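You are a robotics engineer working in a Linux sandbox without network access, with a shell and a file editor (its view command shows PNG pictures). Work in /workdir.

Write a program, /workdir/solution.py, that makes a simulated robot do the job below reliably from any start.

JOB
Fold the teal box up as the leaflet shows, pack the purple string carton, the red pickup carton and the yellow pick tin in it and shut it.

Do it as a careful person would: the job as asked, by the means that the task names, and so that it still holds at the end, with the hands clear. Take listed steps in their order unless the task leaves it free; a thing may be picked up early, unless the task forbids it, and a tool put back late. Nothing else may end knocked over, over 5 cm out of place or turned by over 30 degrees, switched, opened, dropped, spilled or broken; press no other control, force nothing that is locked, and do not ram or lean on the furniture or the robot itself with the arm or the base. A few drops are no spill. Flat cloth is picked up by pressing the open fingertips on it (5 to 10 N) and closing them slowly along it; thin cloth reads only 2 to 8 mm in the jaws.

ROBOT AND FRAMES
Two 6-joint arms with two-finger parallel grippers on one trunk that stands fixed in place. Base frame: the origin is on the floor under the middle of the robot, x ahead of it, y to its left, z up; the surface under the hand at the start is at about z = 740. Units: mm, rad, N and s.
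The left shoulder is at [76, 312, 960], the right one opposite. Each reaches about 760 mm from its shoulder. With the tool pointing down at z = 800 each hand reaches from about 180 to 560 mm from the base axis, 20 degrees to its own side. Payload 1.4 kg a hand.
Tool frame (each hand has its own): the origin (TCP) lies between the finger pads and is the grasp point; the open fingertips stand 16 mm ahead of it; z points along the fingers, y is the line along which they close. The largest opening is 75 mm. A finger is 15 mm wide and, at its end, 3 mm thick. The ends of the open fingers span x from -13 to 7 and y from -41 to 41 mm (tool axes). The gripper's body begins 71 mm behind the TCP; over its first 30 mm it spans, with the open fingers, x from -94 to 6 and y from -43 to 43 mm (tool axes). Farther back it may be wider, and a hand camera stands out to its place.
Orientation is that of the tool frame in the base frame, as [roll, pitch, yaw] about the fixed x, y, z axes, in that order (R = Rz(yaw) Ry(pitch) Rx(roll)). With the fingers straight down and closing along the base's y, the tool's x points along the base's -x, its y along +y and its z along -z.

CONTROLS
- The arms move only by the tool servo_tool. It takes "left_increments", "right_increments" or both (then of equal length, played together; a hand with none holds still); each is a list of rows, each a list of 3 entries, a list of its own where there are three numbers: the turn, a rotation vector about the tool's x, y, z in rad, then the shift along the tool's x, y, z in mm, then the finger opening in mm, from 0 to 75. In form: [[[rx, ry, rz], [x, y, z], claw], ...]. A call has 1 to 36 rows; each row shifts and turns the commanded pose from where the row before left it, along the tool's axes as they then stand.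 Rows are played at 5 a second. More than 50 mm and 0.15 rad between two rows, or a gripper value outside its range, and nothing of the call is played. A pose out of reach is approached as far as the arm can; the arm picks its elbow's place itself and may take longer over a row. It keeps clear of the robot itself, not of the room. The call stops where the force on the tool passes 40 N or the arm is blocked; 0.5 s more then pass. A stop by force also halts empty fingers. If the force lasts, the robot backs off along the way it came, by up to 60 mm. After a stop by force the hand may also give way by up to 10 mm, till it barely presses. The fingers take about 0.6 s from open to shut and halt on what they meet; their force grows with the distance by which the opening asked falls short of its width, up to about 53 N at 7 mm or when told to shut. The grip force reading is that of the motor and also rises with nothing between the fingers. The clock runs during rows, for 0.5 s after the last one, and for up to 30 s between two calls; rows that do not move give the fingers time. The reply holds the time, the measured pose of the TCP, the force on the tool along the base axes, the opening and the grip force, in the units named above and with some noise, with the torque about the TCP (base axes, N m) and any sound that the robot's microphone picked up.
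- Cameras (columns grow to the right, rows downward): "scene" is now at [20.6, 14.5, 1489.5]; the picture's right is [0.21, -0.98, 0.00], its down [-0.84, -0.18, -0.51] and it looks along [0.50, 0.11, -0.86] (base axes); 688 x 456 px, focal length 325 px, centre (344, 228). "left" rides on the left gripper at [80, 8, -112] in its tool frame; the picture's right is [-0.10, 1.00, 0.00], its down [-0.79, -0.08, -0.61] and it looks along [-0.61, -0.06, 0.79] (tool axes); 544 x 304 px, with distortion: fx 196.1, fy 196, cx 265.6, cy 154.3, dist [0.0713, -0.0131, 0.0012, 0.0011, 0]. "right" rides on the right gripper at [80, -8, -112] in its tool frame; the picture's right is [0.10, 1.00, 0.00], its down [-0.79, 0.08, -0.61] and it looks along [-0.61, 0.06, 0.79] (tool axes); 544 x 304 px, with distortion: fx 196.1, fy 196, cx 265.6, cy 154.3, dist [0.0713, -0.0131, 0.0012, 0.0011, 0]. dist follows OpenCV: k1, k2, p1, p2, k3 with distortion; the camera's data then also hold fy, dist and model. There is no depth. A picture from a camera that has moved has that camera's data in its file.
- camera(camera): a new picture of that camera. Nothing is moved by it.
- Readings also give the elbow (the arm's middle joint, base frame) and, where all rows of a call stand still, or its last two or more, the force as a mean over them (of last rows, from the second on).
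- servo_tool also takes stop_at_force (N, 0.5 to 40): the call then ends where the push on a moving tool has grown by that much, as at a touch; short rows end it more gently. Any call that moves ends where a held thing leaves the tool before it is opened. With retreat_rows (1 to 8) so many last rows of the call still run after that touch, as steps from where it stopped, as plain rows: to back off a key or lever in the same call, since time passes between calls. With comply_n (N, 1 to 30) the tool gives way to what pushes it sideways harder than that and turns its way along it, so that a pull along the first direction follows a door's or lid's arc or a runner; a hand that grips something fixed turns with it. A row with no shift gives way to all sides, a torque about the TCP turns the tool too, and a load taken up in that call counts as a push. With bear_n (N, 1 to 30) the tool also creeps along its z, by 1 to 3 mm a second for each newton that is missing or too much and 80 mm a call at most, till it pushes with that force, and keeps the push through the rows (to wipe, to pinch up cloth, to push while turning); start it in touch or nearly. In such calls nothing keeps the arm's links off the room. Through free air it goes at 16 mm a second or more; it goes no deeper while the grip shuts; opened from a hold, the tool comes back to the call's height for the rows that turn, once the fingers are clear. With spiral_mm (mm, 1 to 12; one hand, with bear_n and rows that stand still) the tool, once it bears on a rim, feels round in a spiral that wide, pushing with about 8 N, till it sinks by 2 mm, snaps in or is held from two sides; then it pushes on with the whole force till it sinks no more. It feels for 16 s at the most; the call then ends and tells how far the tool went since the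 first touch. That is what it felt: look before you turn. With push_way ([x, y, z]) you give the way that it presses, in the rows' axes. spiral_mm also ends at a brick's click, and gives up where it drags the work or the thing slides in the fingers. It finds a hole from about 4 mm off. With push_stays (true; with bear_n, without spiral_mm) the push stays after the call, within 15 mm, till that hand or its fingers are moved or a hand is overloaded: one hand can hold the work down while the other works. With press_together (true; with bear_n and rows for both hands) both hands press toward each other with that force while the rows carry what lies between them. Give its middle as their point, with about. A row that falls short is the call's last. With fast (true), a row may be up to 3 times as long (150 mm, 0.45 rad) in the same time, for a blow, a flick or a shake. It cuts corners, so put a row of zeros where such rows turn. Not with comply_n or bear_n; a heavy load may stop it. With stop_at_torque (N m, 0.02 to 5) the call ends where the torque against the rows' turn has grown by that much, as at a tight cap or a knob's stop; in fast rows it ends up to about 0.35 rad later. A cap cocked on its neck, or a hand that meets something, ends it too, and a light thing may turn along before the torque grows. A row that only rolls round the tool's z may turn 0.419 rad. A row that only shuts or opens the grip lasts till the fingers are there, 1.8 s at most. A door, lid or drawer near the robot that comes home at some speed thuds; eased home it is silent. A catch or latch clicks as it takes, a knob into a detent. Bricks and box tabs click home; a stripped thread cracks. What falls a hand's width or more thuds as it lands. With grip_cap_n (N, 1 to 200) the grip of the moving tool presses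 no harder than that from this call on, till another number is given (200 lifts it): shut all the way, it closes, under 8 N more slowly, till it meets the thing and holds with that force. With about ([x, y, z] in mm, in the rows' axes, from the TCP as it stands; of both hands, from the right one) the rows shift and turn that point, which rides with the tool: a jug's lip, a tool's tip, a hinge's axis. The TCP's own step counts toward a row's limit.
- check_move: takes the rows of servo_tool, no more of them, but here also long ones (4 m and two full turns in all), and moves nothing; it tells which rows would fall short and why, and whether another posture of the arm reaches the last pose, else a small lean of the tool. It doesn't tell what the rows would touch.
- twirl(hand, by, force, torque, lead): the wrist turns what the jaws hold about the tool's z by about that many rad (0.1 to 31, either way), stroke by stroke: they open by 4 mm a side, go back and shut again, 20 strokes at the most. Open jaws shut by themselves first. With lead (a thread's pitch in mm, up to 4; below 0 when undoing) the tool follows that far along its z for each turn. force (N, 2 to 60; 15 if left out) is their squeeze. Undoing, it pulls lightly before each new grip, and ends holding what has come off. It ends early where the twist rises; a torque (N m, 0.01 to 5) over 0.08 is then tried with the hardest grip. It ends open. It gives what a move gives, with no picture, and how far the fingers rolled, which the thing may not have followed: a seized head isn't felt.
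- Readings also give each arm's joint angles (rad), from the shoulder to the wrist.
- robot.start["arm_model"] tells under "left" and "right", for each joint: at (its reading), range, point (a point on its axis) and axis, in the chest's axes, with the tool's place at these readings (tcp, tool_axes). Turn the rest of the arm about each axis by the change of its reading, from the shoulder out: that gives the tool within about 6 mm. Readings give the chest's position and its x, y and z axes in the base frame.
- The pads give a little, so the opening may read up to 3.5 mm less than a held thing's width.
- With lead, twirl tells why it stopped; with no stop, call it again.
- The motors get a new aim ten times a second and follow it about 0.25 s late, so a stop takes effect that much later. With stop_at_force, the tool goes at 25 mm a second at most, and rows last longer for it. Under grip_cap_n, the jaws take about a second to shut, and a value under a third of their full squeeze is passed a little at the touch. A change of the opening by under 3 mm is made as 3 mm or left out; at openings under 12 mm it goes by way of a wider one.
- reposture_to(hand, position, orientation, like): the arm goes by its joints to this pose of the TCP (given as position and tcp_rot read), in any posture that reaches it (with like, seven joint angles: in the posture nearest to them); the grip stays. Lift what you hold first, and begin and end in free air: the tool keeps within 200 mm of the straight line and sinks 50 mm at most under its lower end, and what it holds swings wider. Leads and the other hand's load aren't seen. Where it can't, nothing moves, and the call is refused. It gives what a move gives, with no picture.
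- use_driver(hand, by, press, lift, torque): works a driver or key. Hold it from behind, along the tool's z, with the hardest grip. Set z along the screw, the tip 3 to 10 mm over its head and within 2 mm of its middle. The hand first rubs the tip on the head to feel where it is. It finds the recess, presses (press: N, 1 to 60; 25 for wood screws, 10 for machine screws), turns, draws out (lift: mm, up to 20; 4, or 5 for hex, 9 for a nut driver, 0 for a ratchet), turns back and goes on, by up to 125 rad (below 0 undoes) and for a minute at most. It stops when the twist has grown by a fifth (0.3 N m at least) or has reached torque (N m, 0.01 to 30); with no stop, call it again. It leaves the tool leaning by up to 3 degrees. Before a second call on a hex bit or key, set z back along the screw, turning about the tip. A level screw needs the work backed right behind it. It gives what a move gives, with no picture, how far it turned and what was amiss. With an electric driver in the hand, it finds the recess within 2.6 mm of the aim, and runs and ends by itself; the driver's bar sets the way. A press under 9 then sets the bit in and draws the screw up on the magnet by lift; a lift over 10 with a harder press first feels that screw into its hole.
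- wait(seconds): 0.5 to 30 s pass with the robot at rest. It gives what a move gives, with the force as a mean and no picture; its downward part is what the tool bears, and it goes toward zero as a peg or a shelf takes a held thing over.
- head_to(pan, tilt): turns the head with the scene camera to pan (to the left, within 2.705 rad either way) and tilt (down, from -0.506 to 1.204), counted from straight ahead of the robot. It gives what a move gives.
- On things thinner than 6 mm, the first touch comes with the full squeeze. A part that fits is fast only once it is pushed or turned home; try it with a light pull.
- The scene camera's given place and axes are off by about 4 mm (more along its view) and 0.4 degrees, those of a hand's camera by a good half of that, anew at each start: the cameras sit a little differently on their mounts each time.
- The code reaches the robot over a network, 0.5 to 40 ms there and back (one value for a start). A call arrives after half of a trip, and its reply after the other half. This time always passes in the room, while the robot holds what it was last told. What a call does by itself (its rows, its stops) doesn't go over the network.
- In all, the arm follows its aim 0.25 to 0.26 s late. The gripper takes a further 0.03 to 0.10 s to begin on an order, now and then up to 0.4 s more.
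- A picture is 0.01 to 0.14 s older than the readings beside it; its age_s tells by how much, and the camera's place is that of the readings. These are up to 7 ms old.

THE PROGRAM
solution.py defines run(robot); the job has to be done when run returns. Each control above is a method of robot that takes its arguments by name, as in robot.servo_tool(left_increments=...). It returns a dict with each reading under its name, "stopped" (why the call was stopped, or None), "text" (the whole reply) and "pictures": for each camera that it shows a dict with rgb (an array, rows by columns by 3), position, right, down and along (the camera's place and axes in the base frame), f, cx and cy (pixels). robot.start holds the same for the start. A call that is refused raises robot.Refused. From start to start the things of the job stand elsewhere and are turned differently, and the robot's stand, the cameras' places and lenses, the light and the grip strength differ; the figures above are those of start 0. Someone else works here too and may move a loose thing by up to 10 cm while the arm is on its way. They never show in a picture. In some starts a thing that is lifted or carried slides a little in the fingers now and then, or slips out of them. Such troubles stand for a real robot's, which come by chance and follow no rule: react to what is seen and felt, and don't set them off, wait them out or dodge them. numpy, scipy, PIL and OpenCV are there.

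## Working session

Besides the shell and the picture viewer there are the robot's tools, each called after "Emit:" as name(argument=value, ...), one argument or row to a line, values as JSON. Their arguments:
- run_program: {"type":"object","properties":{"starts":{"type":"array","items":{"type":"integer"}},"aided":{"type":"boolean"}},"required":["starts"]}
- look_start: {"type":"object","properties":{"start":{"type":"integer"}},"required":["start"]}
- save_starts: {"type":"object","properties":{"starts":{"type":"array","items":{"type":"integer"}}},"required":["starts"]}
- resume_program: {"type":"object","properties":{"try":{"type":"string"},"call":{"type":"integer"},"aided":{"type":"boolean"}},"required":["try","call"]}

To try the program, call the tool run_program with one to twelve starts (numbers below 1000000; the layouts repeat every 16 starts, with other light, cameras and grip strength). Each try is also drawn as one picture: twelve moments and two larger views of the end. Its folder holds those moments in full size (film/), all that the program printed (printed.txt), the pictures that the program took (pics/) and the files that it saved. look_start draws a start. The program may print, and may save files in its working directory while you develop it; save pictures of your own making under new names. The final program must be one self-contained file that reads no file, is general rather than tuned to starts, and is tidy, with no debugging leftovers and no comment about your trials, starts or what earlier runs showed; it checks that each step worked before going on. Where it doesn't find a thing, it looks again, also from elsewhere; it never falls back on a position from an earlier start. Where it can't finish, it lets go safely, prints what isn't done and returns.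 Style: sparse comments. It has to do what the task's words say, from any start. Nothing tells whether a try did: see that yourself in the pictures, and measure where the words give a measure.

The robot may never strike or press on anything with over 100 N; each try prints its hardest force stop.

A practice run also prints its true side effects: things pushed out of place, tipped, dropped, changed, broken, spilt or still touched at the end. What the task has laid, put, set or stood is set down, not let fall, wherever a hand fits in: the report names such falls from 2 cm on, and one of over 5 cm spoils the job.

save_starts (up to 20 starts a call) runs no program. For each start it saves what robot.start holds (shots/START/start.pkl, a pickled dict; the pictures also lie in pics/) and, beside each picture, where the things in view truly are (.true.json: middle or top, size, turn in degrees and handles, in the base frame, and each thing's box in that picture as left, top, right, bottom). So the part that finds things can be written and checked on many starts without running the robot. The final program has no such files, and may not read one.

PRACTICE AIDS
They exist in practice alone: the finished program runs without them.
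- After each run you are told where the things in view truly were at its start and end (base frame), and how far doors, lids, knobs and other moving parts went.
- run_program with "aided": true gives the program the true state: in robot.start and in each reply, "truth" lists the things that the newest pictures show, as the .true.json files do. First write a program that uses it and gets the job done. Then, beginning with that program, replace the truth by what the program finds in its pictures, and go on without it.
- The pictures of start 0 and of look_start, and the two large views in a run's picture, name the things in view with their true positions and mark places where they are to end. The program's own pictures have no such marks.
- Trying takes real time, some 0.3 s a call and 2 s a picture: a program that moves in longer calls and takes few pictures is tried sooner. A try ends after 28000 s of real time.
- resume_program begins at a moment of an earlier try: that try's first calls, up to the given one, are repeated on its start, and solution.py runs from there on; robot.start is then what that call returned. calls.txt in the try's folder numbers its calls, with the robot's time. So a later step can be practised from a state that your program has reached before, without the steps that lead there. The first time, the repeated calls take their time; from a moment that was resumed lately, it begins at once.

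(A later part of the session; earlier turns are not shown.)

```bash
cd /workdir; cat src/d.py; cat dev/sub.py; cat dev/tail.py
```

```text
# ---------------------------------------------------------------- moving
# A move is {arm: poses}, played together; a plan is a list of moves; an option is (cost, plan).

ROOMY = 0.2
# Card that gives way in the jaws stops a call, and so may a fingertip that slides down onto the base. Both arms then lose their aims.
GIVING, JOLT = 'left the tool', 'force on the tool'


class Rig:
    """The two arms, the cameras and what is known of the table."""

    def __init__(self, robot):
        self.robot = robot
        self.arms = self.left, self.right = Arm('left', robot.start), Arm('right', robot.start)
        self.box, self.doubts = None, {}
        self.items, self.packed = {}, {}
        self.near, self.end, self.leaflet = 0, -1000, V(1000, 0)
        self.scene_error = np.zeros(3), np.eye(3)
        self.clicks = 0

    def take(self, reply):
        for arm in self.arms:
            arm.update(reply)
        self.clicks += sum(line.count('click') for line in reply['text'].split('\n') if line.startswith('heard'))
        return reply

    def wait(self, seconds):
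        self.take(self.robot.wait(seconds=seconds))

    def go(self, move, rest=1, step=30, despite=(GIVING,), **options):
        """Play a move, given in true poses; after the kinds of stop in despite it goes on."""
        rows, last = {arm: [] for arm in move}, {arm: arm.goal for arm in move}
        for station in self.stations([move]):
            n = max(row_count(last[arm], station[arm], step, 0.13) for arm in move)
            for arm in move:
                for p, R, opening in (blend(last[arm], station[arm], t) for t in shares(n)):
                    rows[arm].append((*arm.read_of(p, R), opening))
                    if arm.joints(*rows[arm][-1][:2])[1] < -0.02:
                        raise Setback(f'a pose is out of reach of the {arm.name} arm')
            last = station
        rows = {arm: path + path[-1:] * rest for arm, path in rows.items()}
        for _ in range(20):
            rows = self.play(rows, despite, options)
            if not any(rows.values()):
                return
        raise Setback('the hands keep stopping')

    def bear(self, move, **options):
        """Play a move that presses on the card."""
        self.go(move, despite=(GIVING, JOLT), **options)

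    def play(self, rows, despite, options):
        """Send as many rows as one call takes, and return those that are left."""
        before = {arm: (*arm.aim, arm.grip) for arm in self.arms}
        reply = self.take(self.robot.servo_tool(**{f'{arm.name}_increments': increments(before[arm], path[:36]) for arm, path in rows.items()}, **options))
        for arm, path in rows.items():
            *arm.aim, arm.grip = path[:36][-1]
        stopped = reply['stopped'] or ''
        if not stopped:
            short = [arm for arm in rows if f'{arm.name} hand out of reach' in reply['text']]
            for arm in short:
                arm.astray = True
            for arm in short:
                if row_count(arm.aim, arm.read, 14, 0.1) > 1:
                    arm.barred.append(arm.goal)
                    raise Setback('a pose was out of reach')
            return {arm: path[36:] for arm, path in rows.items()}
        for arm in self.arms:
            arm.aim, arm.astray = arm.read, False
        if not any(kind in stopped for kind in despite):
            raise Setback(stopped)
        k, n = int(re.search(r'row (\d+)', reply['text']).group(1)), max(map(len, rows.values()))
        rows = {arm: rows.get(arm, [before[arm]] * n)[min(k, n) - 1:] for arm in self.arms}
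        starts = {arm: (*arm.read, path[0][2]) for arm, path in rows.items()}
        n = max(row_count(starts[arm], path[0], 45, 0.14) for arm, path in rows.items())
        return {arm: [blend(starts[arm], path[0], t) for t in shares(n)] + path[1:] for arm, path in rows.items()}

    @staticmethod
    def stations(plan, held=()):
        now = dict(held)
        for move in plan:
            for k in range(max(map(len, move.values()))):
                now = {**now, **{arm: path[min(k, len(path) - 1)] for arm, path in move.items()}}
                yield now

    def item_gap(self, balls):
        return min((gap_to(name, lying(name, place), balls) for name, place in self.items.items()), default=1000)

    def leaflet_gap(self, balls):
        x, y, z, radius = balls.T
        return (distance(np.c_[self.leaflet[0] + 0.15 * (z - TABLE) - x, y - self.leaflet[1]]) - radius).min()

    def room(self, plan, held=(), floor=-9.0):
        """How much leeway a plan leaves at its tightest, in rad or 100 mm; the count ends once it is below floor."""
        stations, bodies, room = list(self.stations(plan, held)), {}, ROOMY
        for k in np.random.default_rng(0).permutation(len(stations)):
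            for arm, pose in stations[k].items():
                if id(pose) not in bodies:
                    q, margin = arm.joints(*arm.read_of(*pose[:2], rounds=1))
                    balls, trunk = arm.body(q, pose[2])
                    bodies[id(pose)] = balls
                    borne = V(0, 0, 0.6 * max(0, TABLE - tip_of(pose)[2]), 0)
                    if any(row_count(pose, barred, 25, 0.15) == 1 for barred in arm.barred):
                        margin = -0.2
                    room = min(room, margin, trunk / 100, self.leaflet_gap(balls) / 100, self.item_gap(balls + borne) / 100)
            if len(stations[k]) == 2:
                a, b = (bodies[id(pose)] for pose in stations[k].values())
                room = min(room, (np.linalg.norm(a[-1] - b[-1]) - 185) / 100, (gap(a, b) - 15) / 100)
            if room <= floor:
                break
        return room

    def choose(self, options, held=(), floor=-9.0):
        """The plan with the most room for its cost, and what it is worth."""
        best = None
        for cost, plan in options:
            if ROOMY - cost > floor:
                worth = self.room(plan, held, floor + cost) - cost
                if worth > floor:
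                    floor, best = worth, plan
        return floor, best

    def route(self, arm, pose, room):
        """A way through free air, by the joints, with at most one bend."""
        other = self.arms[arm is self.left]
        opening = max(arm.grip, pose[2])
        things = other.swept([altered(other.pose, opening=other.grip)]) + V(0, 0, 0, 30)
        if self.box:
            things = np.vstack([things, self.box.cloud()])

        def clearance(q):
            balls, trunk = arm.body(q, opening)
            return min(gap(balls, things), self.item_gap(balls), self.leaflet_gap(balls), (balls[:, 2] - balls[:, 3]).min() - TABLE - 20, trunk + 8)
        q0, q1 = (arm.joints(*end[:2])[0] for end in (arm.goal, pose))
        c0, c1, rng = clearance(q0), clearance(q1), np.random.default_rng(0)
        vias = (q0 + q1) / 2 + rng.normal(size=(600, 6)) * rng.uniform(0.1, 0.8, (600, 1))
        vias = np.clip(vias, arm.LIMITS[:, 0] + 0.2, arm.LIMITS[:, 1] - 0.2)
        for via in [(q0 + q1) / 2, *vias[(np.linalg.norm(vias - q0, axis=1) + np.linalg.norm(vias - q1, axis=1)).argsort()]]:
            path = np.vstack([np.linspace(a, b, int(abs(b - a).max() / 0.08) + 2)[1:] for a, b in ((q0, via), (via, q1))])
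            if all(clearance(q) > min(room, c0 + 40 * abs(q - q0).max() - 3, c1 + 40 * abs(q - q1).max() - 3) for q in rng.permutation(path)):
                return [(*arm.forward(q)[:2], pose[2] if t > 0.5 else opening) for q, t in zip(path, shares(len(path)))]

    def travel(self, arm, pose, rest=0):
        path = self.route(arm, pose, 25) or self.route(arm, pose, 8)
        if not path:
            raise Setback(f'the {arm.name} arm has no free way')
        self.go({arm: path}, rest, step=45)

    def park(self, arm):
        if not arm.parked:
            self.travel(arm, arm.rest)
        if arm.astray:
            # A row that fell short has left the aim unknown; this move sets it anew.
            p, R = arm.read
            self.take(self.robot.reposture_to(hand=arm.name, position=p.tolist(), like=list(arm.angles),
                                              orientation=Rotation.from_matrix(R).as_euler('xyz').tolist()))
            arm.aim, arm.astray = (p, R), False

    def begin(self, move, rest=1, **options):
        """Travel to where a move starts, and play it."""
        for arm, path in move.items():
            self.travel(arm, path[0])
        self.go(move, rest, **options)

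    def view(self, camera):
        picture = self.robot.camera(camera=camera)['pictures'][camera]
        if camera == 'scene':
            c, C = camera_pose(picture)
            pose = c + C @ self.scene_error[0], C @ self.scene_error[1]
        else:
            arm = self.arms[camera == 'right']
            pose = arm.eye(arm.posture_of(picture), arm.par)
        return View(picture, pose, np.vstack([arm.shadow() for arm in self.arms]))

    def expect(self, angles):
        """angles: for each crease that has been worked, its least, likeliest and greatest angle."""
        self.box = self.box.but({crease: angle for crease, (_, angle, _) in angles.items()})
        self.doubts.update({crease: (low, high) for crease, (low, _, high) in angles.items()})

    def look(self, *cameras, lifted=False, faith=0):
        """Measure where the box is, and the creases in doubt."""
        views = [self.view(camera) for camera in ('scene', *cameras)]
        spread = spread_of(10, 10, 5, 4, 2.5) if lifted else spread_of(8, 0.7, 0.4, 3, 2.5)
        guesses = [(self.box.but(SPRUNG), self.doubts), (self.box.but(ROLLED), {})] if 'front wall' in self.doubts else [(self.box, self.doubts)]
        fits = [(locate(views, guess, spread, doubts, faith), guess, doubts) for guess, doubts in guesses]
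        box, guess, doubts = max(fits, key=lambda f: merit(views, f[0]))
        shapes = [guess] + [guess.but({k: low + t * (high - low) for k, (low, high) in doubts.items()}) for t in (0.5, 0.1) if doubts]
        for shape, enough in zip(shapes, (0.55, 0.42, 0.42)):
            if trust(views, box) < enough and not lifted:
                found = find_box(views[0], shape, guess.place[2] + np.arange(-60, 61, 4))
                box = max(box, locate(views, found.level(), spread, doubts), key=lambda b: merit(views, b))
        if trust(views, box) < 0.42:
            raise Setback('the box cannot be made out')
        box = guess.but({crease: box.angles[crease] for crease in doubts}, box.o, box.B)
        self.box = box if lifted else box.level()
        self.doubts = {}
        self.find_items(views[0])
        return views

    @property
    def table(self):
        return self.near - 30, self.near + 560, -450, 550

    def find_items(self, view):
        places = {name: find_item(view, name, self.table) for name in ITEMS if name not in self.packed}
        self.items.update({name: place for name, place in places.items() if place is not None})


def row_count(a, b, step, turn):
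    return int(max(1, np.ceil(max(np.linalg.norm(b[0] - a[0]) / step, np.linalg.norm(unrot(a[1].T @ b[1])) / turn) - 0.01)))


def increments(start, path):
    return [[unrot(Q.T @ R).tolist(), (Q.T @ (p - q)).tolist(), float(np.clip(opening, 0, OPEN))]
            for (q, Q, _), (p, R, opening) in zip([start] + path, path)]
def sub(f,*pairs):
    f='/workdir/'+(f if '/' in f else 'src/'+f+'.py'); s=open(f).read()
    for a,b in zip(pairs[::2],pairs[1::2]):
        assert s.count(a)==1,(f,a,s.count(a)); s=s.replace(a,b)
    open(f,'w').write(s)
def cut(f,a,b,new):
    f='/workdir/src/'+f+'.py'; s=open(f).read(); i=s.index(a); j=s.index(b,i); open(f,'w').write(s[:i]+new+s[j:])


# ======== development harness
import pickle, time, traceback
np.set_printoptions(suppress=True, precision=1, linewidth=250)
LOG = None
def log(*a):
    print(*a, file=LOG); LOG.flush()
NAMES = {'far side': 'left side', 'near side': 'right side', 'far front ear': 'left front ear', 'near front ear': 'right front ear', 'far back ear': 'left back ear', 'near back ear': 'right back ear', 'flap': 'lid flap', 'far wing': 'left lid wing', 'near wing': 'right lid wing'}
SHORT = dict(zip(CREASES, 'fs ns ffe nfe fbe nbe fw wt iw bw lid flap fwg nwg'.split()))
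def brief(angles): return ' '.join('%s=%.0f' % (SHORT[k], a) for k, a in angles.items() if abs(a) > 1.5)
class Dev(Job):
    def __init__(self, robot):
        super().__init__(robot); self.truth = {}; self.shots = []; self.states = {}; self.clock = robot.start['clock']; self.calls = 0; self.see(robot.start)
    @property
    def lot(self): return int(abs(self.robot.start['left_position'][0] * 1370 + self.robot.start['right_position'][1] * 110)) % 36
    def see(self, r):
        for t in r.get('truth') or []: self.truth[t['name']] = t
    def true_state(self):
        t = self.truth.get('teal box')
        return 'T[%s %.0f tilt %s] ' % (V(*t['centre']), t['yaw'] % 360 - 180, t['tilt']) + brief({k: self.truth.get('teal box ' + NAMES.get(k, k), {}).get('now', 0) for k in CREASES}) if t else ''
    def take(self, r):
        self.clock = r['clock']; self.see(r); self.calls += 1
        extra = [l for l in r['text'].split('\n') if l and not l.startswith(('left_', 'right_', 'chest', 'head', 'clock', 'left joints', 'right joints', 'stops so far'))]
        if extra: log('      !', [e[:60] if 'left the tool' in e else e[:220] for e in extra])
        self.forces = {a.name: V(*r[a.name + '_contact_force']) for a in self.arms}
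        return super().take(r)
    def go(self, move, *a, **k):
        try: super().go(move, *a, **k)
        finally:
            who = [f.name for f in traceback.extract_stack() if f.name != 'bear'][-2]
            if self.box and who != 'travel' and hasattr(self, 'forces'):
                for arm in move: log('    %.0f %s %s' % (self.clock, who, arm.name[0]), (tip_of(arm.pose) - self.box.o) @ self.box.B, 'err', (arm.read[0] - arm.aim[0]) @ self.box.B, 'F', self.forces[arm.name] @ self.box.B, 'w', arm.width)
        if PEEK and who in PEEK: self.view('scene'); log('        ', self.true_state())
    def view(self, camera):
        robot = self.robot; outer = self
        class Spy:
            def camera(self, camera):
                r = robot.camera(camera=camera); outer.see(r); outer.last_truth = r.get('truth'); outer.calls += 1; return r
        self.robot = Spy()
        try: v = super().view(camera)
        finally: self.robot = robot
        self.shots.append(dict(cam=camera, pic={**v.picture, 'rgb': cv2.imencode('.png', v.picture['rgb'])[1]}, pose=v.pose, balls=v.balls, truth=dict(self.truth), fresh=[t['name'] for t in self.last_truth or []], box=self.box and (self.box.o, self.box.B, self.box.angles), doubts=dict(self.doubts), clock=self.clock))
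        return v
    def look(self, *a, **k):
        d = list(self.doubts)
        try: views = super().look(*a, **k)
        except Setback: log('  look FAILED #%d' % (len(self.shots) - 1), self.true_state()); raise
        log('  look #%d %.0fs trust %.2f' % (len(self.shots) - len(views), self.clock, trust(views, self.box)), self.box.place, 'roll %.0f' % roll_of(self.box), brief({k: self.box.angles[k] for k in d}), '|', self.true_state())
        return views
    def spot(self, home, options, arm, carry):
        t = time.process_time(); p = super().spot(home, options, arm, carry); log('  spot', home, '->', p, '%.1fs' % (time.process_time() - t)); return p
    def choose(self, options, held=(), floor=-9.):
        w, p = super().choose(options, held, floor)
        who = [f.name for f in traceback.extract_stack()][-2]
        if who not in ('spot', 'worth', 'let_go', 'hold_room') and p: log('  choose', who, 'worth %.2f room %.2f' % (w, self.room(p, held)))
        return w, p
    def plan_nudge(self, goal):
        way, p = super().plan_nudge(goal); log('  nudge', self.box.place, '->', way[-1].place, 'goal', goal.place); return way, p
    def told(self, name):
        t = self.truth.get(name)
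        return t and ('T', (V(*t['centre']) - self.box.o) @ self.box.B, 'yaw %.0f tilt %.0f' % (t['yaw'] - self.box.place[2], t['tilt']))
    def examine(self, name):
        c, R = s = super().examine(name); M = self.box.B.T @ R
        log('  EXAMINE #%d' % (len(self.shots) - 1), name[:3], (c - self.box.o) @ self.box.B, 'yaw %.0f tilt %.0f pitch %.0f' % (np.degrees(np.arctan2(M[1, 0], M[0, 0])), np.degrees(np.arccos(abs(M[2, 2]))), np.degrees(np.arcsin(M[2, 0]))), *(self.told(name) or ())); return s
    def check_in(self, name):
        ok = super().check_in(name); log('  CHECK', name[:3], ok, self.packed.get(name), *(self.told(name) or ())); return ok
    def bear(self, move, **k):
        super().bear(move, **k)
        self.bears = getattr(self, 'bears', 0) + 1
        k = self.lot
        if 'fail' in PEEK and self.bears == k + 3 and k < 18: raise Setback('injected at %d' % k)
    def drop(self, name, rng):
        left, box = self.left, self.box
        place = self.lay_ready(name); self.items.pop(name, None)
        self.travel(left, self.choose(self.pack_options(name, place))[1][0][left][0], rest=3)
        seen = find_item(self.view('left'), name, around(place, 90), box=self.box)
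        reach, carry, lower, leave = self.choose(self.pack_options(name, place if seen is None else seen))[1]
        while True:
            x, y = [(rng.uniform(-70, 70), rng.uniform(55, 95)), (rng.uniform(-75, -50), rng.uniform(-50, 60)), (rng.uniform(-70, 70), rng.uniform(-40, 50))][rng.choice(3, p=(.5, .25, .25))]
            roll = rng.uniform(-50, 50)
            end = tip(box.point(x, y, 76 + .35 * abs(roll)), box.B @ Rz(rng.uniform(-70, 20)) @ Rx(roll) @ Ry(-rng.uniform(15, 45)) @ DOWN)
            if self.room([{left: [end]}]) > .1: break
        log('  DROP', name[:3], V(x, y, roll))
        self.begin(reach, rest=2); self.go({left: [altered(left.goal, opening=0)]}, rest=4, grip_cap_n=20)
        self.go({left: carry[left][:2] + [altered(carry[left][1], up=20), end]}, rest=2, despite=()); self.go({left: [altered(end, opening=75)]}, rest=3, grip_cap_n=200)
        self.recover()
    def pack(self, name):
        n = sum(int(w[4:]) for w in PEEK if w.startswith('drop')) * (self.lot >= 18); self.dropped = getattr(self, 'dropped', {})
        while self.dropped.get(name, 0) < n:
            self.dropped[name] = self.dropped.get(name, 0) + 1
            self.drop(name, np.random.default_rng(int(self.clock * 10))); self.setbacks_here = max(1, self.setbacks_here)
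        super().pack(name)
    def recover(self):
        log('  RECOVER'); super().recover()
    KEEP = 'skew box doubts items packed near end leaflet scene_error clicks holding setbacks truth calls'.split()
    def state(self): return pickle.dumps(({k: getattr(self, k) if k != 'box' else self.box and (self.box.o, self.box.B, self.box.angles) for k in self.KEEP}, [a.__dict__ for a in self.arms]))
    def restore(self, s):
        d, arms = pickle.loads(s); self.__dict__.update(d); self.box = self.box and Box(*self.box)
        if 'far' in d: self.leaflet = V(d['far'], 150); self.end = -480
        for a, e in zip(self.arms, arms): a.__dict__.update(e)
    def attempt(self, step):
        def logged():
            try: return step()
            except Exception as e:
                log('  SETBACK', repr(e), [f.name for f in traceback.extract_tb(e.__traceback__)][1:], self.true_state()); raise
        return super().attempt(logged)

def run(robot):
    global LOG
    LOG = open('log.txt', 'w')
    if robot.start['clock'] > 0: robot.start['pictures'] = {**pickle.load(open('/workdir/shots/0/start.pkl', 'rb'))['pictures'], **robot.start['pictures']}
    job = Dev(robot); steps = list(job.steps()); first = 0
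    if robot.start['clock'] > 0:
        import glob
        key = np.r_[robot.start['left_position'], robot.start['right_position'], robot.start['clock']]
        S = [e for f in sorted(glob.glob('/workdir/runs/*/steps.pkl')) for e in pickle.load(open(f, 'rb')).values()]
        e = min(S[::-1], key=lambda e: np.linalg.norm(e[0] - key)); log('resume', np.linalg.norm(e[0] - key)); first = e[1]; job.restore(e[2])
    if 'nod' in PEEK and robot.start['clock'] > 0:
        log('before', job.left.width); job.confirm_hold(job.box); log('after', job.left.width)
    t0 = time.time()
    try:
        for k, (what, step) in list(enumerate(steps))[first:LAST]:
            job.states[k] = (np.r_[job.left.read[0], job.right.read[0], job.clock], k, job.state()); pickle.dump(job.states, open('steps.pkl', 'wb'))
            log('STEP %d %s | call %d clock %.1f real %.0f' % (k, what, job.calls, job.clock, time.time() - t0))
            trouble = job.attempt(step)
            if k == 0: log('  table %.0f' % job.near, job.leaflet, job.box and job.box.place, {n[:3]: p for n, p in job.items.items()}, job.true_state())
            if trouble: log('GAVE UP', trouble); print('gave up at', what, trouble); break
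        else:
            k += 1; job.states[k] = (np.r_[job.left.read[0], job.right.read[0], job.clock], k, job.state()); pickle.dump(job.states, open('steps.pkl', 'wb'))
            log('END %d | call %d clock %.1f' % (k, job.calls, job.clock), job.true_state())
    except Exception: log(traceback.format_exc()); print('crash')
    finally: pickle.dump(job.shots, open('shots.pkl', 'wb'))
```

```bash
cd /workdir; cat src/a.py; sed -n 1,200p src/c.py
```

```text
import re
from functools import partial
from itertools import product

import cv2
import numpy as np
from scipy.ndimage import distance_transform_edt, map_coordinates, maximum_filter, median_filter, minimum_filter, uniform_filter, uniform_filter1d
from scipy.optimize import least_squares, nnls
from scipy.spatial.distance import cdist
from scipy.spatial.transform import Rotation

TABLE = 740.0
TIP = 16.0
OPEN = 75.0


def V(*a):
    return np.array(a, float)


def rot(v):
    return cv2.Rodrigues(np.array(v, float))[0]


def unrot(R):
    return Rotation.from_matrix(R).as_rotvec()


def Rx(deg):
    return rot([np.radians(deg), 0, 0])


def Ry(deg):
    return rot([0, np.radians(deg), 0])


def Rz(deg):
    return rot([0, 0, np.radians(deg)])


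def sin(deg):
    return np.sin(np.radians(deg))


def cos(deg):
    return np.cos(np.radians(deg))


DOWN = np.diag([-1.0, 1.0, -1.0])


class Setback(Exception):
    """A step went otherwise than planned."""


# ---------------------------------------------------------------- poses: (TCP, rotation, opening of the jaws)

def tip(p, Q, opening=0, finger=0):
    """The pose that has p between its fingertips, or at the tip of one finger."""
    return p - Q @ V(0, finger * opening / 2, TIP), Q, opening


def tip_of(pose, finger=0):
    return pose[0] + pose[1] @ V(0, finger * pose[2] / 2, TIP)


def altered(pose, up=0, back=0, opening=None):
    p, Q, w = pose
    return p + V(0, 0, up) - back * Q[:, 2], Q, w if opening is None else opening


def blend(a, b, t):
    return a[0] + (b[0] - a[0]) * t, a[1] @ rot(unrot(a[1].T @ b[1]) * t), a[2] + (b[2] - a[2]) * t


def shares(n):
    return np.arange(1, n + 1) / n


def gap(balls, others):
    """The least distance between two sets of balls (x, y, z, radius)."""
    return (cdist(balls[:, :3], others[:, :3]) - balls[:, 3:] - others[:, 3]).min(initial=1000)


def dots(points, radius=0):
    return np.c_[points, np.full(len(points), radius)]


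def distance(beyond):
    """The signed distances from a block of points that lie so far beyond its faces."""
    return np.linalg.norm(np.maximum(beyond, 0), axis=1) + np.minimum(beyond.max(1), 0)


def trunk_gap(balls):
    x, y, z = balls[:, 0], abs(balls[:, 1]), balls[:, 2]
    beam = distance(np.c_[x - 166, y - 437, np.maximum(758 - z, z - 867)])
    shoulder = np.sqrt((x - 60) ** 2 + (y - 300) ** 2 + (z - np.clip(z, 800, 978)) ** 2) - 60
    return (np.minimum(beam, shoulder) - balls[:, 3]).min()


# ---------------------------------------------------------------- arms

class Arm:
    """Kinematics of one arm, and a model of how its true pose differs from its readings."""

    LIMITS = np.array([[-2.583, 3.019], [-1.536, 2.059], [0.035, 3.054], [-1.536, 1.536], [0.035, 3.107], [-2.059, 2.059]])
    # joint offsets (deg), shoulder turn (deg) and shift, camera shift and turn (deg), sag of the joints (deg)
    PRIOR = V(0, 0, 0, 0, 0, 0, 0, -1, 0, 0, 0, 0, 0, 0, 0, 0, 0, 0, 0, .5, -.5, 2, 1.7, 0)
    SPREAD = V(1.2, 1.2, 1.2, 1.2, 1.6, 1.6, .5, .5, .7, 7, 7, 5, 1.6, 1.6, 2, .3, .3, .3, .01, .5, .5, .7, .7, .3)
    STIFFNESS = V(80, 80, 80, 22, 12, 12) * 1000

    def __init__(self, name, start):
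        self.name = name
        s = self.side = 1 if name == 'left' else -1
        self.points = np.array([[60, 300 * s, 919], [80, 300 * s, 960], [80, 300 * s, 1224], [20, 300 * s, 1469],
                                [20, 300 * s, 1543], [20, 300 * s, 1543]], float)
        self.axes = np.array([[0, 0, -s], [0, 1, 0], [0, 1, 0], [0, 1, 0], [-s, 0, 0], [0, 1, 0]], float)
        self.tcp0 = V(64, 133.7 * s, 1543)
        self.tool0 = np.array([[1, 0, 0], [0, 0, -s], [0, s, 0]], float)
        self.rest = V(250, 520 * s, 1000), Rz(45 * s) @ Ry(-25) @ DOWN, 0
        self.par, self.sights, self.barred = self.PRIOR.copy(), [], []
        self.update(start)
        self.aim = self.read
        self.grip, self.astray = self.width, False
        c, C = camera_pose(start['pictures'][name])
        p, R = self.read
        self.mount = R.T @ (c - p), R.T @ C

    def update(self, reply):
        n = self.name
        self.read = V(*reply[n + '_position']), Rotation.from_euler('xyz', reply[n + '_tcp_rot']).as_matrix()
        self.width, self.angles = reply[n + '_width'], reply[n + '_joint angles']

    def forward(self, q):
        R, t, points, axes = np.eye(3), np.zeros(3), [], []
        for point, axis, angle in zip(self.points, self.axes, q):
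            points.append(R @ point + t)
            axes.append(R @ axis)
            Q = rot(axis * angle)
            t, R = t + R @ (point - Q @ point), R @ Q
        return R @ self.tcp0 + t, R @ self.tool0, np.array(points), np.array(axes)

    def joints(self, p, R):
        """Joint angles for a pose, and the margin left to the limits (negative: out of reach)."""
        s = self.side
        w = p - 166.3 * R[:, 2] - 44 * R[:, 0] - V(60, 300 * s, 960)
        a = np.arctan2(w[1], w[0])
        M = rot([0, 0, -a]) @ R @ self.tool0.T
        pitch = np.arctan2(-s * M[0, 1], -s * M[2, 1])
        r, z = np.hypot(w[0], w[1]) - 20 - 74 * np.sin(pitch), w[2] - 74 * np.cos(pitch)
        upper, fore, d = 264, np.hypot(60, 245), np.hypot(r, z)
        e = np.arccos(np.clip((d * d - upper ** 2 - fore ** 2) / (2 * upper * fore), -1, 1))
        q2 = np.arctan2(r, z) - np.arctan2(fore * np.sin(e), upper + fore * np.cos(e))
        q3 = e + np.arctan2(60, 245)
        q = V(-s * a, q2, q3, (pitch - q2 - q3 + np.pi) % (2 * np.pi) - np.pi,
              np.arccos(np.clip(M[1, 1], -1, 1)), np.arctan2(-s * M[1, 0], s * M[1, 2]))
        return q, min((q - self.LIMITS[:, 0]).min(), (self.LIMITS[:, 1] - q).min(), (upper + fore - d) / 100)

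    def posture(self, p, R):
        q = self.joints(p, R)[0]
        p0, R0, points, axes = self.forward(q)
        load = np.einsum('ij,ij->i', axes, np.cross(p0 - 60 * R0[:, 2] - points, [0, 0, -1])) / 400
        return q, load, p - p0

    def truly(self, posture, par):
        q, load, rest = posture
        p, R = self.forward(q + np.radians(par[:6] + par[18:] * load))[:2]
        Q, o = rot(np.radians(par[6:9])), self.points[0]
        return o + Q @ (p + rest - o) + par[9:12], Q @ R

    def true_of(self, p, R):
        return self.truly(self.posture(p, R), self.par)

    def read_of(self, p, R, rounds=3):
        a, A = p, R
        for _ in range(rounds):
            t, T = self.true_of(a, A)
            a, A = a + p - t, R @ T.T @ A
        return a, A

    def posture_of(self, picture):
        c, C = camera_pose(picture)
        R = C @ self.mount[1].T
        return self.posture(c - R @ self.mount[0], R)

    def eye(self, posture, par):
        p, R = self.truly(posture, par)
        return p + R @ (self.mount[0] + par[12:15]), R @ rot(np.radians(par[15:18])) @ self.mount[1]

    def learn(self, sights):
        """Fit the model to sights: (posture, measured pose of the hand's camera, weight matrix)."""
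        def misfit(x):
            eyes = [self.eye(sight[0], self.PRIOR + x * self.SPREAD) for sight in sights]
            return np.concatenate([W @ np.r_[e - c, np.degrees(unrot(E @ C.T))] for (e, E), (_, (c, C), W) in zip(eyes, sights)] + [x])
        self.sights = sights
        self.par = self.PRIOR + self.SPREAD * least_squares(misfit, (self.par - self.PRIOR) / self.SPREAD, loss='soft_l1', f_scale=2, ftol=1e-4).x

    @property
    def pose(self):
        return *self.true_of(*self.read), self.width

    @property
    def goal(self):
        return *self.true_of(*self.aim), self.grip

    @property
    def parked(self):
        return np.linalg.norm(self.goal[0] - self.rest[0]) < 45

    def azimuth(self, point):
        return np.degrees(np.arctan2(point[1] - 300 * self.side, point[0] - 60))

    def pushing(self, pose, force, finger=0):
        """The aim at which the soft arm comes to rest at this pose while it pushes with this force."""
        q = self.joints(*pose[:2])[0]
        p0, R0, points, axes = self.forward(q)
        p1, R1 = self.forward(q + np.cross(axes, tip_of(pose, finger) - points) @ force / self.STIFFNESS)[:2]
        return pose[0] + p1 - p0, R1 @ R0.T @ pose[1], pose[2]

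    def body(self, q, opening):
        """Balls round the hand and forearm, the wrist last; and how far the arm is from the trunk."""
        p, R, points, _ = self.forward(q)
        h = opening / 2
        jaw = [(-70, 22, -85, 26), (-18, 22, -85, 26), (-12, h + 10, -40, 18), (-50, h + 12, -50, 16), (-3, h + 4, -12, 11), (0, h, 9, 7)]
        hand = np.array([(-44, 0, -125, 30), (80, 8 * self.side, -112, 24), (30, 0, -112, 20)] + jaw + [(x, -y, z, r) for x, y, z, r in jaw], float)
        hand[:, :3] = p + hand[:, :3] @ R.T
        balls = np.vstack([hand, dots(np.linspace(points[2], points[3], 5), 40), dots(points[4:5], 40)])
        jaw = [(-44, 25, -80, 26), (0, h, 5, 0), (-55, h + 8, -45, 12)]
        core = np.array([(-44, 0, -125, 16), (80, 8 * self.side, -112, 26)] + jaw + [(x, -y, z, r) for x, y, z, r in jaw], float)
        core[:, :3] = p + core[:, :3] @ R.T
        mast = distance(abs(points[3:5, :2] + (500, 0)) - (500, 120)).min() - 26
        return balls, min(mast, trunk_gap(np.vstack([core, (*points[3], 23), (*points[4], 37)])))

    def swept(self, poses):
        return np.vstack([self.body(self.joints(p, R)[0], opening)[0] for p, R, opening in poses])

    def shadow(self):
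        """Balls round all of the arm that can hide things from a camera."""
        q = self.joints(*self.pose[:2])[0]
        _, shoulder, elbow, bend, wrist, _ = self.forward(q)[2]
        return np.vstack([self.body(q, self.width)[0] + V(0, 0, 0, 3), dots(np.linspace(shoulder, elbow, 6), 52),
                          dots(np.linspace(elbow, bend, 8), np.linspace(62, 42, 8)), dots(np.linspace(bend, 1.6 * wrist - 0.6 * bend, 4), 42)])


def plan_grid(x0, x1, y0, y1, cell, z=TABLE):
    x, y = np.meshgrid(np.arange(x0, x1, cell), np.arange(y0, y1, cell), indexing='ij')
    return np.stack([x, y, np.full(x.shape, z)], -1)


def cast(eye, X, z):
    """Where the rays from the eye through X meet the level z."""
    return eye + (X - eye) * (z - eye[2]) / (X[..., 2:] - eye[2])


def find_box(view, shape, headings):
    """Search the whole table for a box that is folded like shape."""
    cell, half = 6.0, 75
    grid = plan_grid(420 - 130 * cell, 420 + 130 * cell, -150 - 140 * cell, -150 + 140 * cell, cell)
    teal = np.nan_to_num(np.clip((sample(view.teal, view.pixels(grid)) - 0.3) / 0.1, -1, 1))
    teal = (teal * np.array([view.shows(row) for row in grid])).astype(np.float32)
    found = [], []
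    for heading in headings:
        box, shadow = shape.placed(420, -150, heading), np.zeros((2 * half + 1,) * 2, np.float32)
        for panel in PANELS:
            corners = cast(view.pose[0], np.array([box.point(*c, panel=panel) for c in SHAPES[panel]]), TABLE)
            cv2.fillConvexPoly(shadow, np.rint((corners - box.o)[:, 1::-1] / cell + half).astype(int), 1)
        score = cv2.matchTemplate(teal, shadow - 0.3 * cv2.dilate(shadow, np.ones((9, 9))), cv2.TM_CCORR)
        for peaks in found:
            i, j = np.unravel_index(score.argmax(), score.shape)
            peaks.append((score[i, j], *grid[i + half, j + half, :2], heading))
            score[:, max(j - 40, 0):j + 40] = -1e9
    boxes = [locate([view], shape.placed(*place), spread_of(12, 3, 0.5, 3, 1)) for peaks in found for _, *place in sorted(peaks)[-3:]]
    return max(boxes, key=lambda box: merit([view], box))


def find_table(view, box):
    """The x of the table's near edge, and the near left corner of the leaflet that stands behind the box."""
    grid = plan_grid(100, 900, box.o[1] - 200, box.o[1] + 480, 2.0)[:, ::4]
    u = view.pixels(grid)
    red, blue = sample(view.rgb[..., 0], u), sample(view.rgb[..., 2], u)
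    bare = np.array([view.shows(row) for row in grid]) & ~maximum_filter(sample(view.teal, u) > 0.05, (9, 1))
    wood = bare & (blue < 0.75 * red)
    bright = np.percentile(red[wood], 70)
    top = wood & (red > 0.72 * bright)
    step = np.where(bare[4:] & bare[:-4] & top[4:], np.clip((red[4:] - red[:-4]) / bright, 0, 0.3), 0).sum(1)
    step *= uniform_filter1d(top.mean(1), 20, origin=-10)[4:] * (grid[4:, 0, 0] < box.o[0])
    k = step.argmax()
    peak = np.clip(step[max(k - 4, 0):k + 5] - 0.6 * step[k], 0, None)
    near = peak @ grid[2:-2, 0, 0][max(k - 4, 0):k + 5] / peak.sum()
    behind = minimum_filter(bare & ~wood, (25, 1), origin=(-12, 0)) & (grid[..., 0] > box.o[0] + 150) & (grid[..., 0] < near + 480)
    columns = behind.any(0) & (grid[0, :, 1] < box.o[1] + 330)
    if columns.sum() < 10:
        return near, V(near + 380, box.o[1] + 260)
    ends = grid[behind.argmax(0), 0, 0][columns]
    far = np.percentile(ends, 20)
    return near, V(far, grid[0, columns, 1][ends < far + 30].max() + 15)


def balanced(rgb):
    """The picture with its colour cast taken out, by the wood of the table."""
    r, g, b = np.moveaxis(rgb + 6, -1, 0)
    wood = (r > np.median(r)) & (0.65 * r < g) & (g < 0.95 * r) & (0.5 * g < b) & (b < 0.8 * g)
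    return rgb * (V(1, 0.81, 0.55) / np.median(rgb[wood] / rgb[wood][:, :1], 0) if wood.mean() > 0.03 else 1)


def bare_spot(view, near):
    """A wide place on the table with nothing on it, handy for the left arm."""
    cell = 4.0
    grid = plan_grid(near, near + 380, -100, 330, cell)
    r, g, b = (uniform_filter(np.nan_to_num(sample(c, view.pixels(grid))), 3) + 1 for c in np.moveaxis(balanced(view.rgb), -1, 0))
    bare = (abs(g / r - 0.81) < 0.07) & (abs(b / r - 0.55) < 0.11) & (r > 0.6 * np.percentile(r, 70))
    free = cell * distance_transform_edt(np.pad(median_filter(bare, 7), 1))[1:-1, 1:-1]
    return grid.reshape(-1, 3)[(np.minimum(free, 85) - 0.12 * np.linalg.norm(grid[..., :2] - (420, 110), axis=-1)).argmax()]


# ---------------------------------------------------------------- the items
# A place is (x, y, heading) of an item that lies flat; a stance is (middle, rotation) of one that may not.

# length, width, height, radius of the corners; slot in the box
ITEMS = {'purple string carton': ((98, 54, 20, 0), (0, -51)),
         'red pickup carton': ((92, 46, 26, 0), (42, 26)),
         'yellow pick tin': ((60, 46, 18, 7), (-51, 24))}
WAYS = np.array([Rz(a)[:, 0] for a in range(0, 360, 15)])


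def size_of(name):
    return V(*ITEMS[name][0][:3])


def lying(name, place, floor=TABLE):
    return V(*place[:2], floor + size_of(name)[2] / 2), Rz(place[2])


def place_of(name, stance):
    """The place of an item in this stance, or None if it is tilted or lies on top of something."""
    c, R = stance
    if abs(R[2, 2]) > cos(12) and c[2] < TABLE + size_of(name)[2] / 2 + 11:
        return V(*c[:2], np.degrees(np.arctan2(R[1, 0], R[0, 0])))


def corners_of(name, stance):
    length, width, height, radius = ITEMS[name][0]
    a = np.radians(np.arange(0, 360, 45) + 22.5)
    ring = np.sign(np.c_[np.cos(a), np.sin(a)]) * V(length / 2 - radius, width / 2 - radius) + 1.08 * radius * np.c_[np.cos(a), np.sin(a)]
    return np.vstack([np.c_[ring, [z] * 8] for z in (-height / 2, height / 2)]) @ stance[1].T + stance[0]


def bulk_of(name, stance):
    shares = np.array(list(product(*(np.linspace(-0.5, 0.5, n) for n in (9, 5, 3)))))
    return dots(shares * size_of(name) @ stance[1].T + stance[0])


def gap_to(name, stance, balls):
    return (distance(abs((balls[:, :3] - stance[0]) @ stance[1]) - size_of(name) / 2) - balls[:, 3]).min()


def item_colour(name, rgb):
    """About 1 on the item, and 0 or less on the things round it."""
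    r, g, b = np.moveaxis(rgb + 6, -1, 0)
    if 'purple' in name:
        return (np.minimum(b, 1.4 * r) - g) / np.maximum(r, b) / 0.3
    if 'red' in name:
        return np.minimum((r - g) / r - 0.2, 0.5 - 1.2 * abs(g - b) / r) / 0.35
    return np.minimum((g - b) / g - 0.35, 2.5 * (g / r - 0.6)) / 0.3 * (r > g)


def glimpse(view, name, area):
    """Roughly where a small patch of the item's colour shows within the area, or None."""
    grid = plan_grid(area[0] - 90, area[1], area[2] - 90, area[3], 3.0, TABLE + 20)
    colour = np.nan_to_num(sample(np.clip(item_colour(name, balanced(view.rgb)) - 0.3, 0, 0.5), view.pixels(grid)))
    patch = (cv2.GaussianBlur(colour, (0, 0), 7) - 2 * cv2.GaussianBlur(colour, (0, 0), 30))[30:, 30:]
    return grid[30:, 30:].reshape(-1, 3)[patch.argmax()] if patch.max() > 0.04 else None


def outlines(view, name, area, level, box, thresholds):
    """Patches of the item's colour, cast onto a level: their area, their ends in each of WAYS, and which ends nothing hides."""
    cell, rgb = 1.5, balanced(view.rgb)
    grid = plan_grid(*area, cell, level)
    colour = np.nan_to_num(sample(item_colour(name, rgb), view.pixels(grid)))
    others = np.max([item_colour(other, rgb) for other in ITEMS if other != name], 0)
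    for threshold in thresholds:
        mask = cv2.morphologyEx((colour > threshold).astype(np.uint8), cv2.MORPH_OPEN, np.ones((2, 2)), anchor=(0, 0))
        for outline in cv2.findContours(cv2.morphologyEx(mask, cv2.MORPH_CLOSE, np.ones((7, 7))), cv2.RETR_EXTERNAL, cv2.CHAIN_APPROX_SIMPLE)[0]:
            hull = cv2.convexHull(outline)
            share = cv2.contourArea(hull) * cell ** 2 / size_of(name)[:2].prod()
            if share > 0.12:
                X = grid[hull[:, 0, 1], hull[:, 0, 0]]
                ends = X[(X @ WAYS.T).argmax(0)]
                beyond = np.vstack([ends + 3.5 * np.roll(WAYS, k, 0) for k in (-3, 0, 3)])
                free = view.shows(beyond) & (sample(others, view.pixels(beyond)) < 0.45)
                if box is not None:
                    free &= box.first_hit(view.pose[0], beyond, 0) > 1
                yield share, ends, free.reshape(3, -1).all(0)


def overhang(view, ends, free, corners, shift):
    """How far the corners, as the view would show them, reach beyond an outline; it may end early where it is hidden."""
    beyond = (cast(view.pose[0], corners, ends[0, 2]) @ WAYS.T).max(0) + shift - (ends * WAYS).sum(1)
    return np.where(free, beyond, np.minimum(beyond, 0))


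def find_item(view, name, area, floor=TABLE, box=None):
    """The place of the item if it lies flat within the area, or None."""
    found = [(2.5, None)]
    for share, ends, free in outlines(view, name, area, floor + size_of(name)[2], box, (0.25, 0.45, 0.65)):
        def misfit(x):
            return overhang(view, ends, free, corners_of(name, lying(name, x, floor)), x[3])
        for heading in (0, 45, 90, 135) if 0.5 < share < 2.2 and free.sum() >= 9 else ():
            x = least_squares(lambda x: np.r_[misfit(x), x[3]], V(*ends.mean(0)[:2], heading, 0), loss='soft_l1', ftol=1e-3).x
            found.append((abs(misfit(x)).sum() / free.sum() + 0.3 * abs(x[3]) + 0.02 * (~free).sum(), x[:3]))
    return min(found, key=lambda f: f[0])[1]


def find_stance(views, name, middle, box):
    """The stance of an item near middle, from its outlines in two views or more, or None."""
    seen = []
    for view in views:
        due = cast(view.pose[0], middle, TABLE + 8)
        patches = [(share * np.exp(-np.linalg.norm(ends.mean(0) - due) / 40), ends, free)
                   for share, ends, free in outlines(view, name, around(due, 130), TABLE + 8, box, (0.45,)) if share < 3.5]
        if patches:
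            seen.append((view, *max(patches, key=lambda patch: patch[0])[1:]))
    if len(seen) < 2:
        return None

    def stance(x, R):
        return middle + x[:3], rot(np.radians(x[3:6])) @ R

    def misfit(x, R, flat):
        corners, slips = corners_of(name, stance(x, R)), x[6:].reshape(-1, 3)
        height = corners[:, 2].min() - TABLE - CARD / 2
        beyond = [overhang(*outline, corners, WAYS[:, :2] @ slip[:2] + slip[2]) / 1.5 for outline, slip in zip(seen, slips)]
        return np.r_[np.concatenate(beyond), (slips * (0.5, 0.5, 1.5)).ravel(), height * (0.7 if height < 0 or flat else 0.3), flat * x[3:5]]
    starts = [(Rz(heading) @ tilt, 0) for heading in (0, 45, 90, 135) for tilt in (np.eye(3), Rx(45), Rx(90), Rx(-45), Ry(35), Ry(90), Ry(-35))]
    starts += [(Rz(heading), 10) for heading in (0, 45, 90, 135)]
    fits = [(least_squares(misfit, np.zeros(6 + 3 * len(seen)), loss='soft_l1', ftol=3e-3, args=start), *start) for start in starts]
    fitted, R, _ = min(fits, key=lambda f: f[0].cost * (0.6 if f[2] else 1))
    return stance(fitted.x, R) if fitted.cost < 40 * len(seen) else None


def around(place, radius):
    return place[0] - radius, place[0] + radius, place[1] - radius, place[1] + radius
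```

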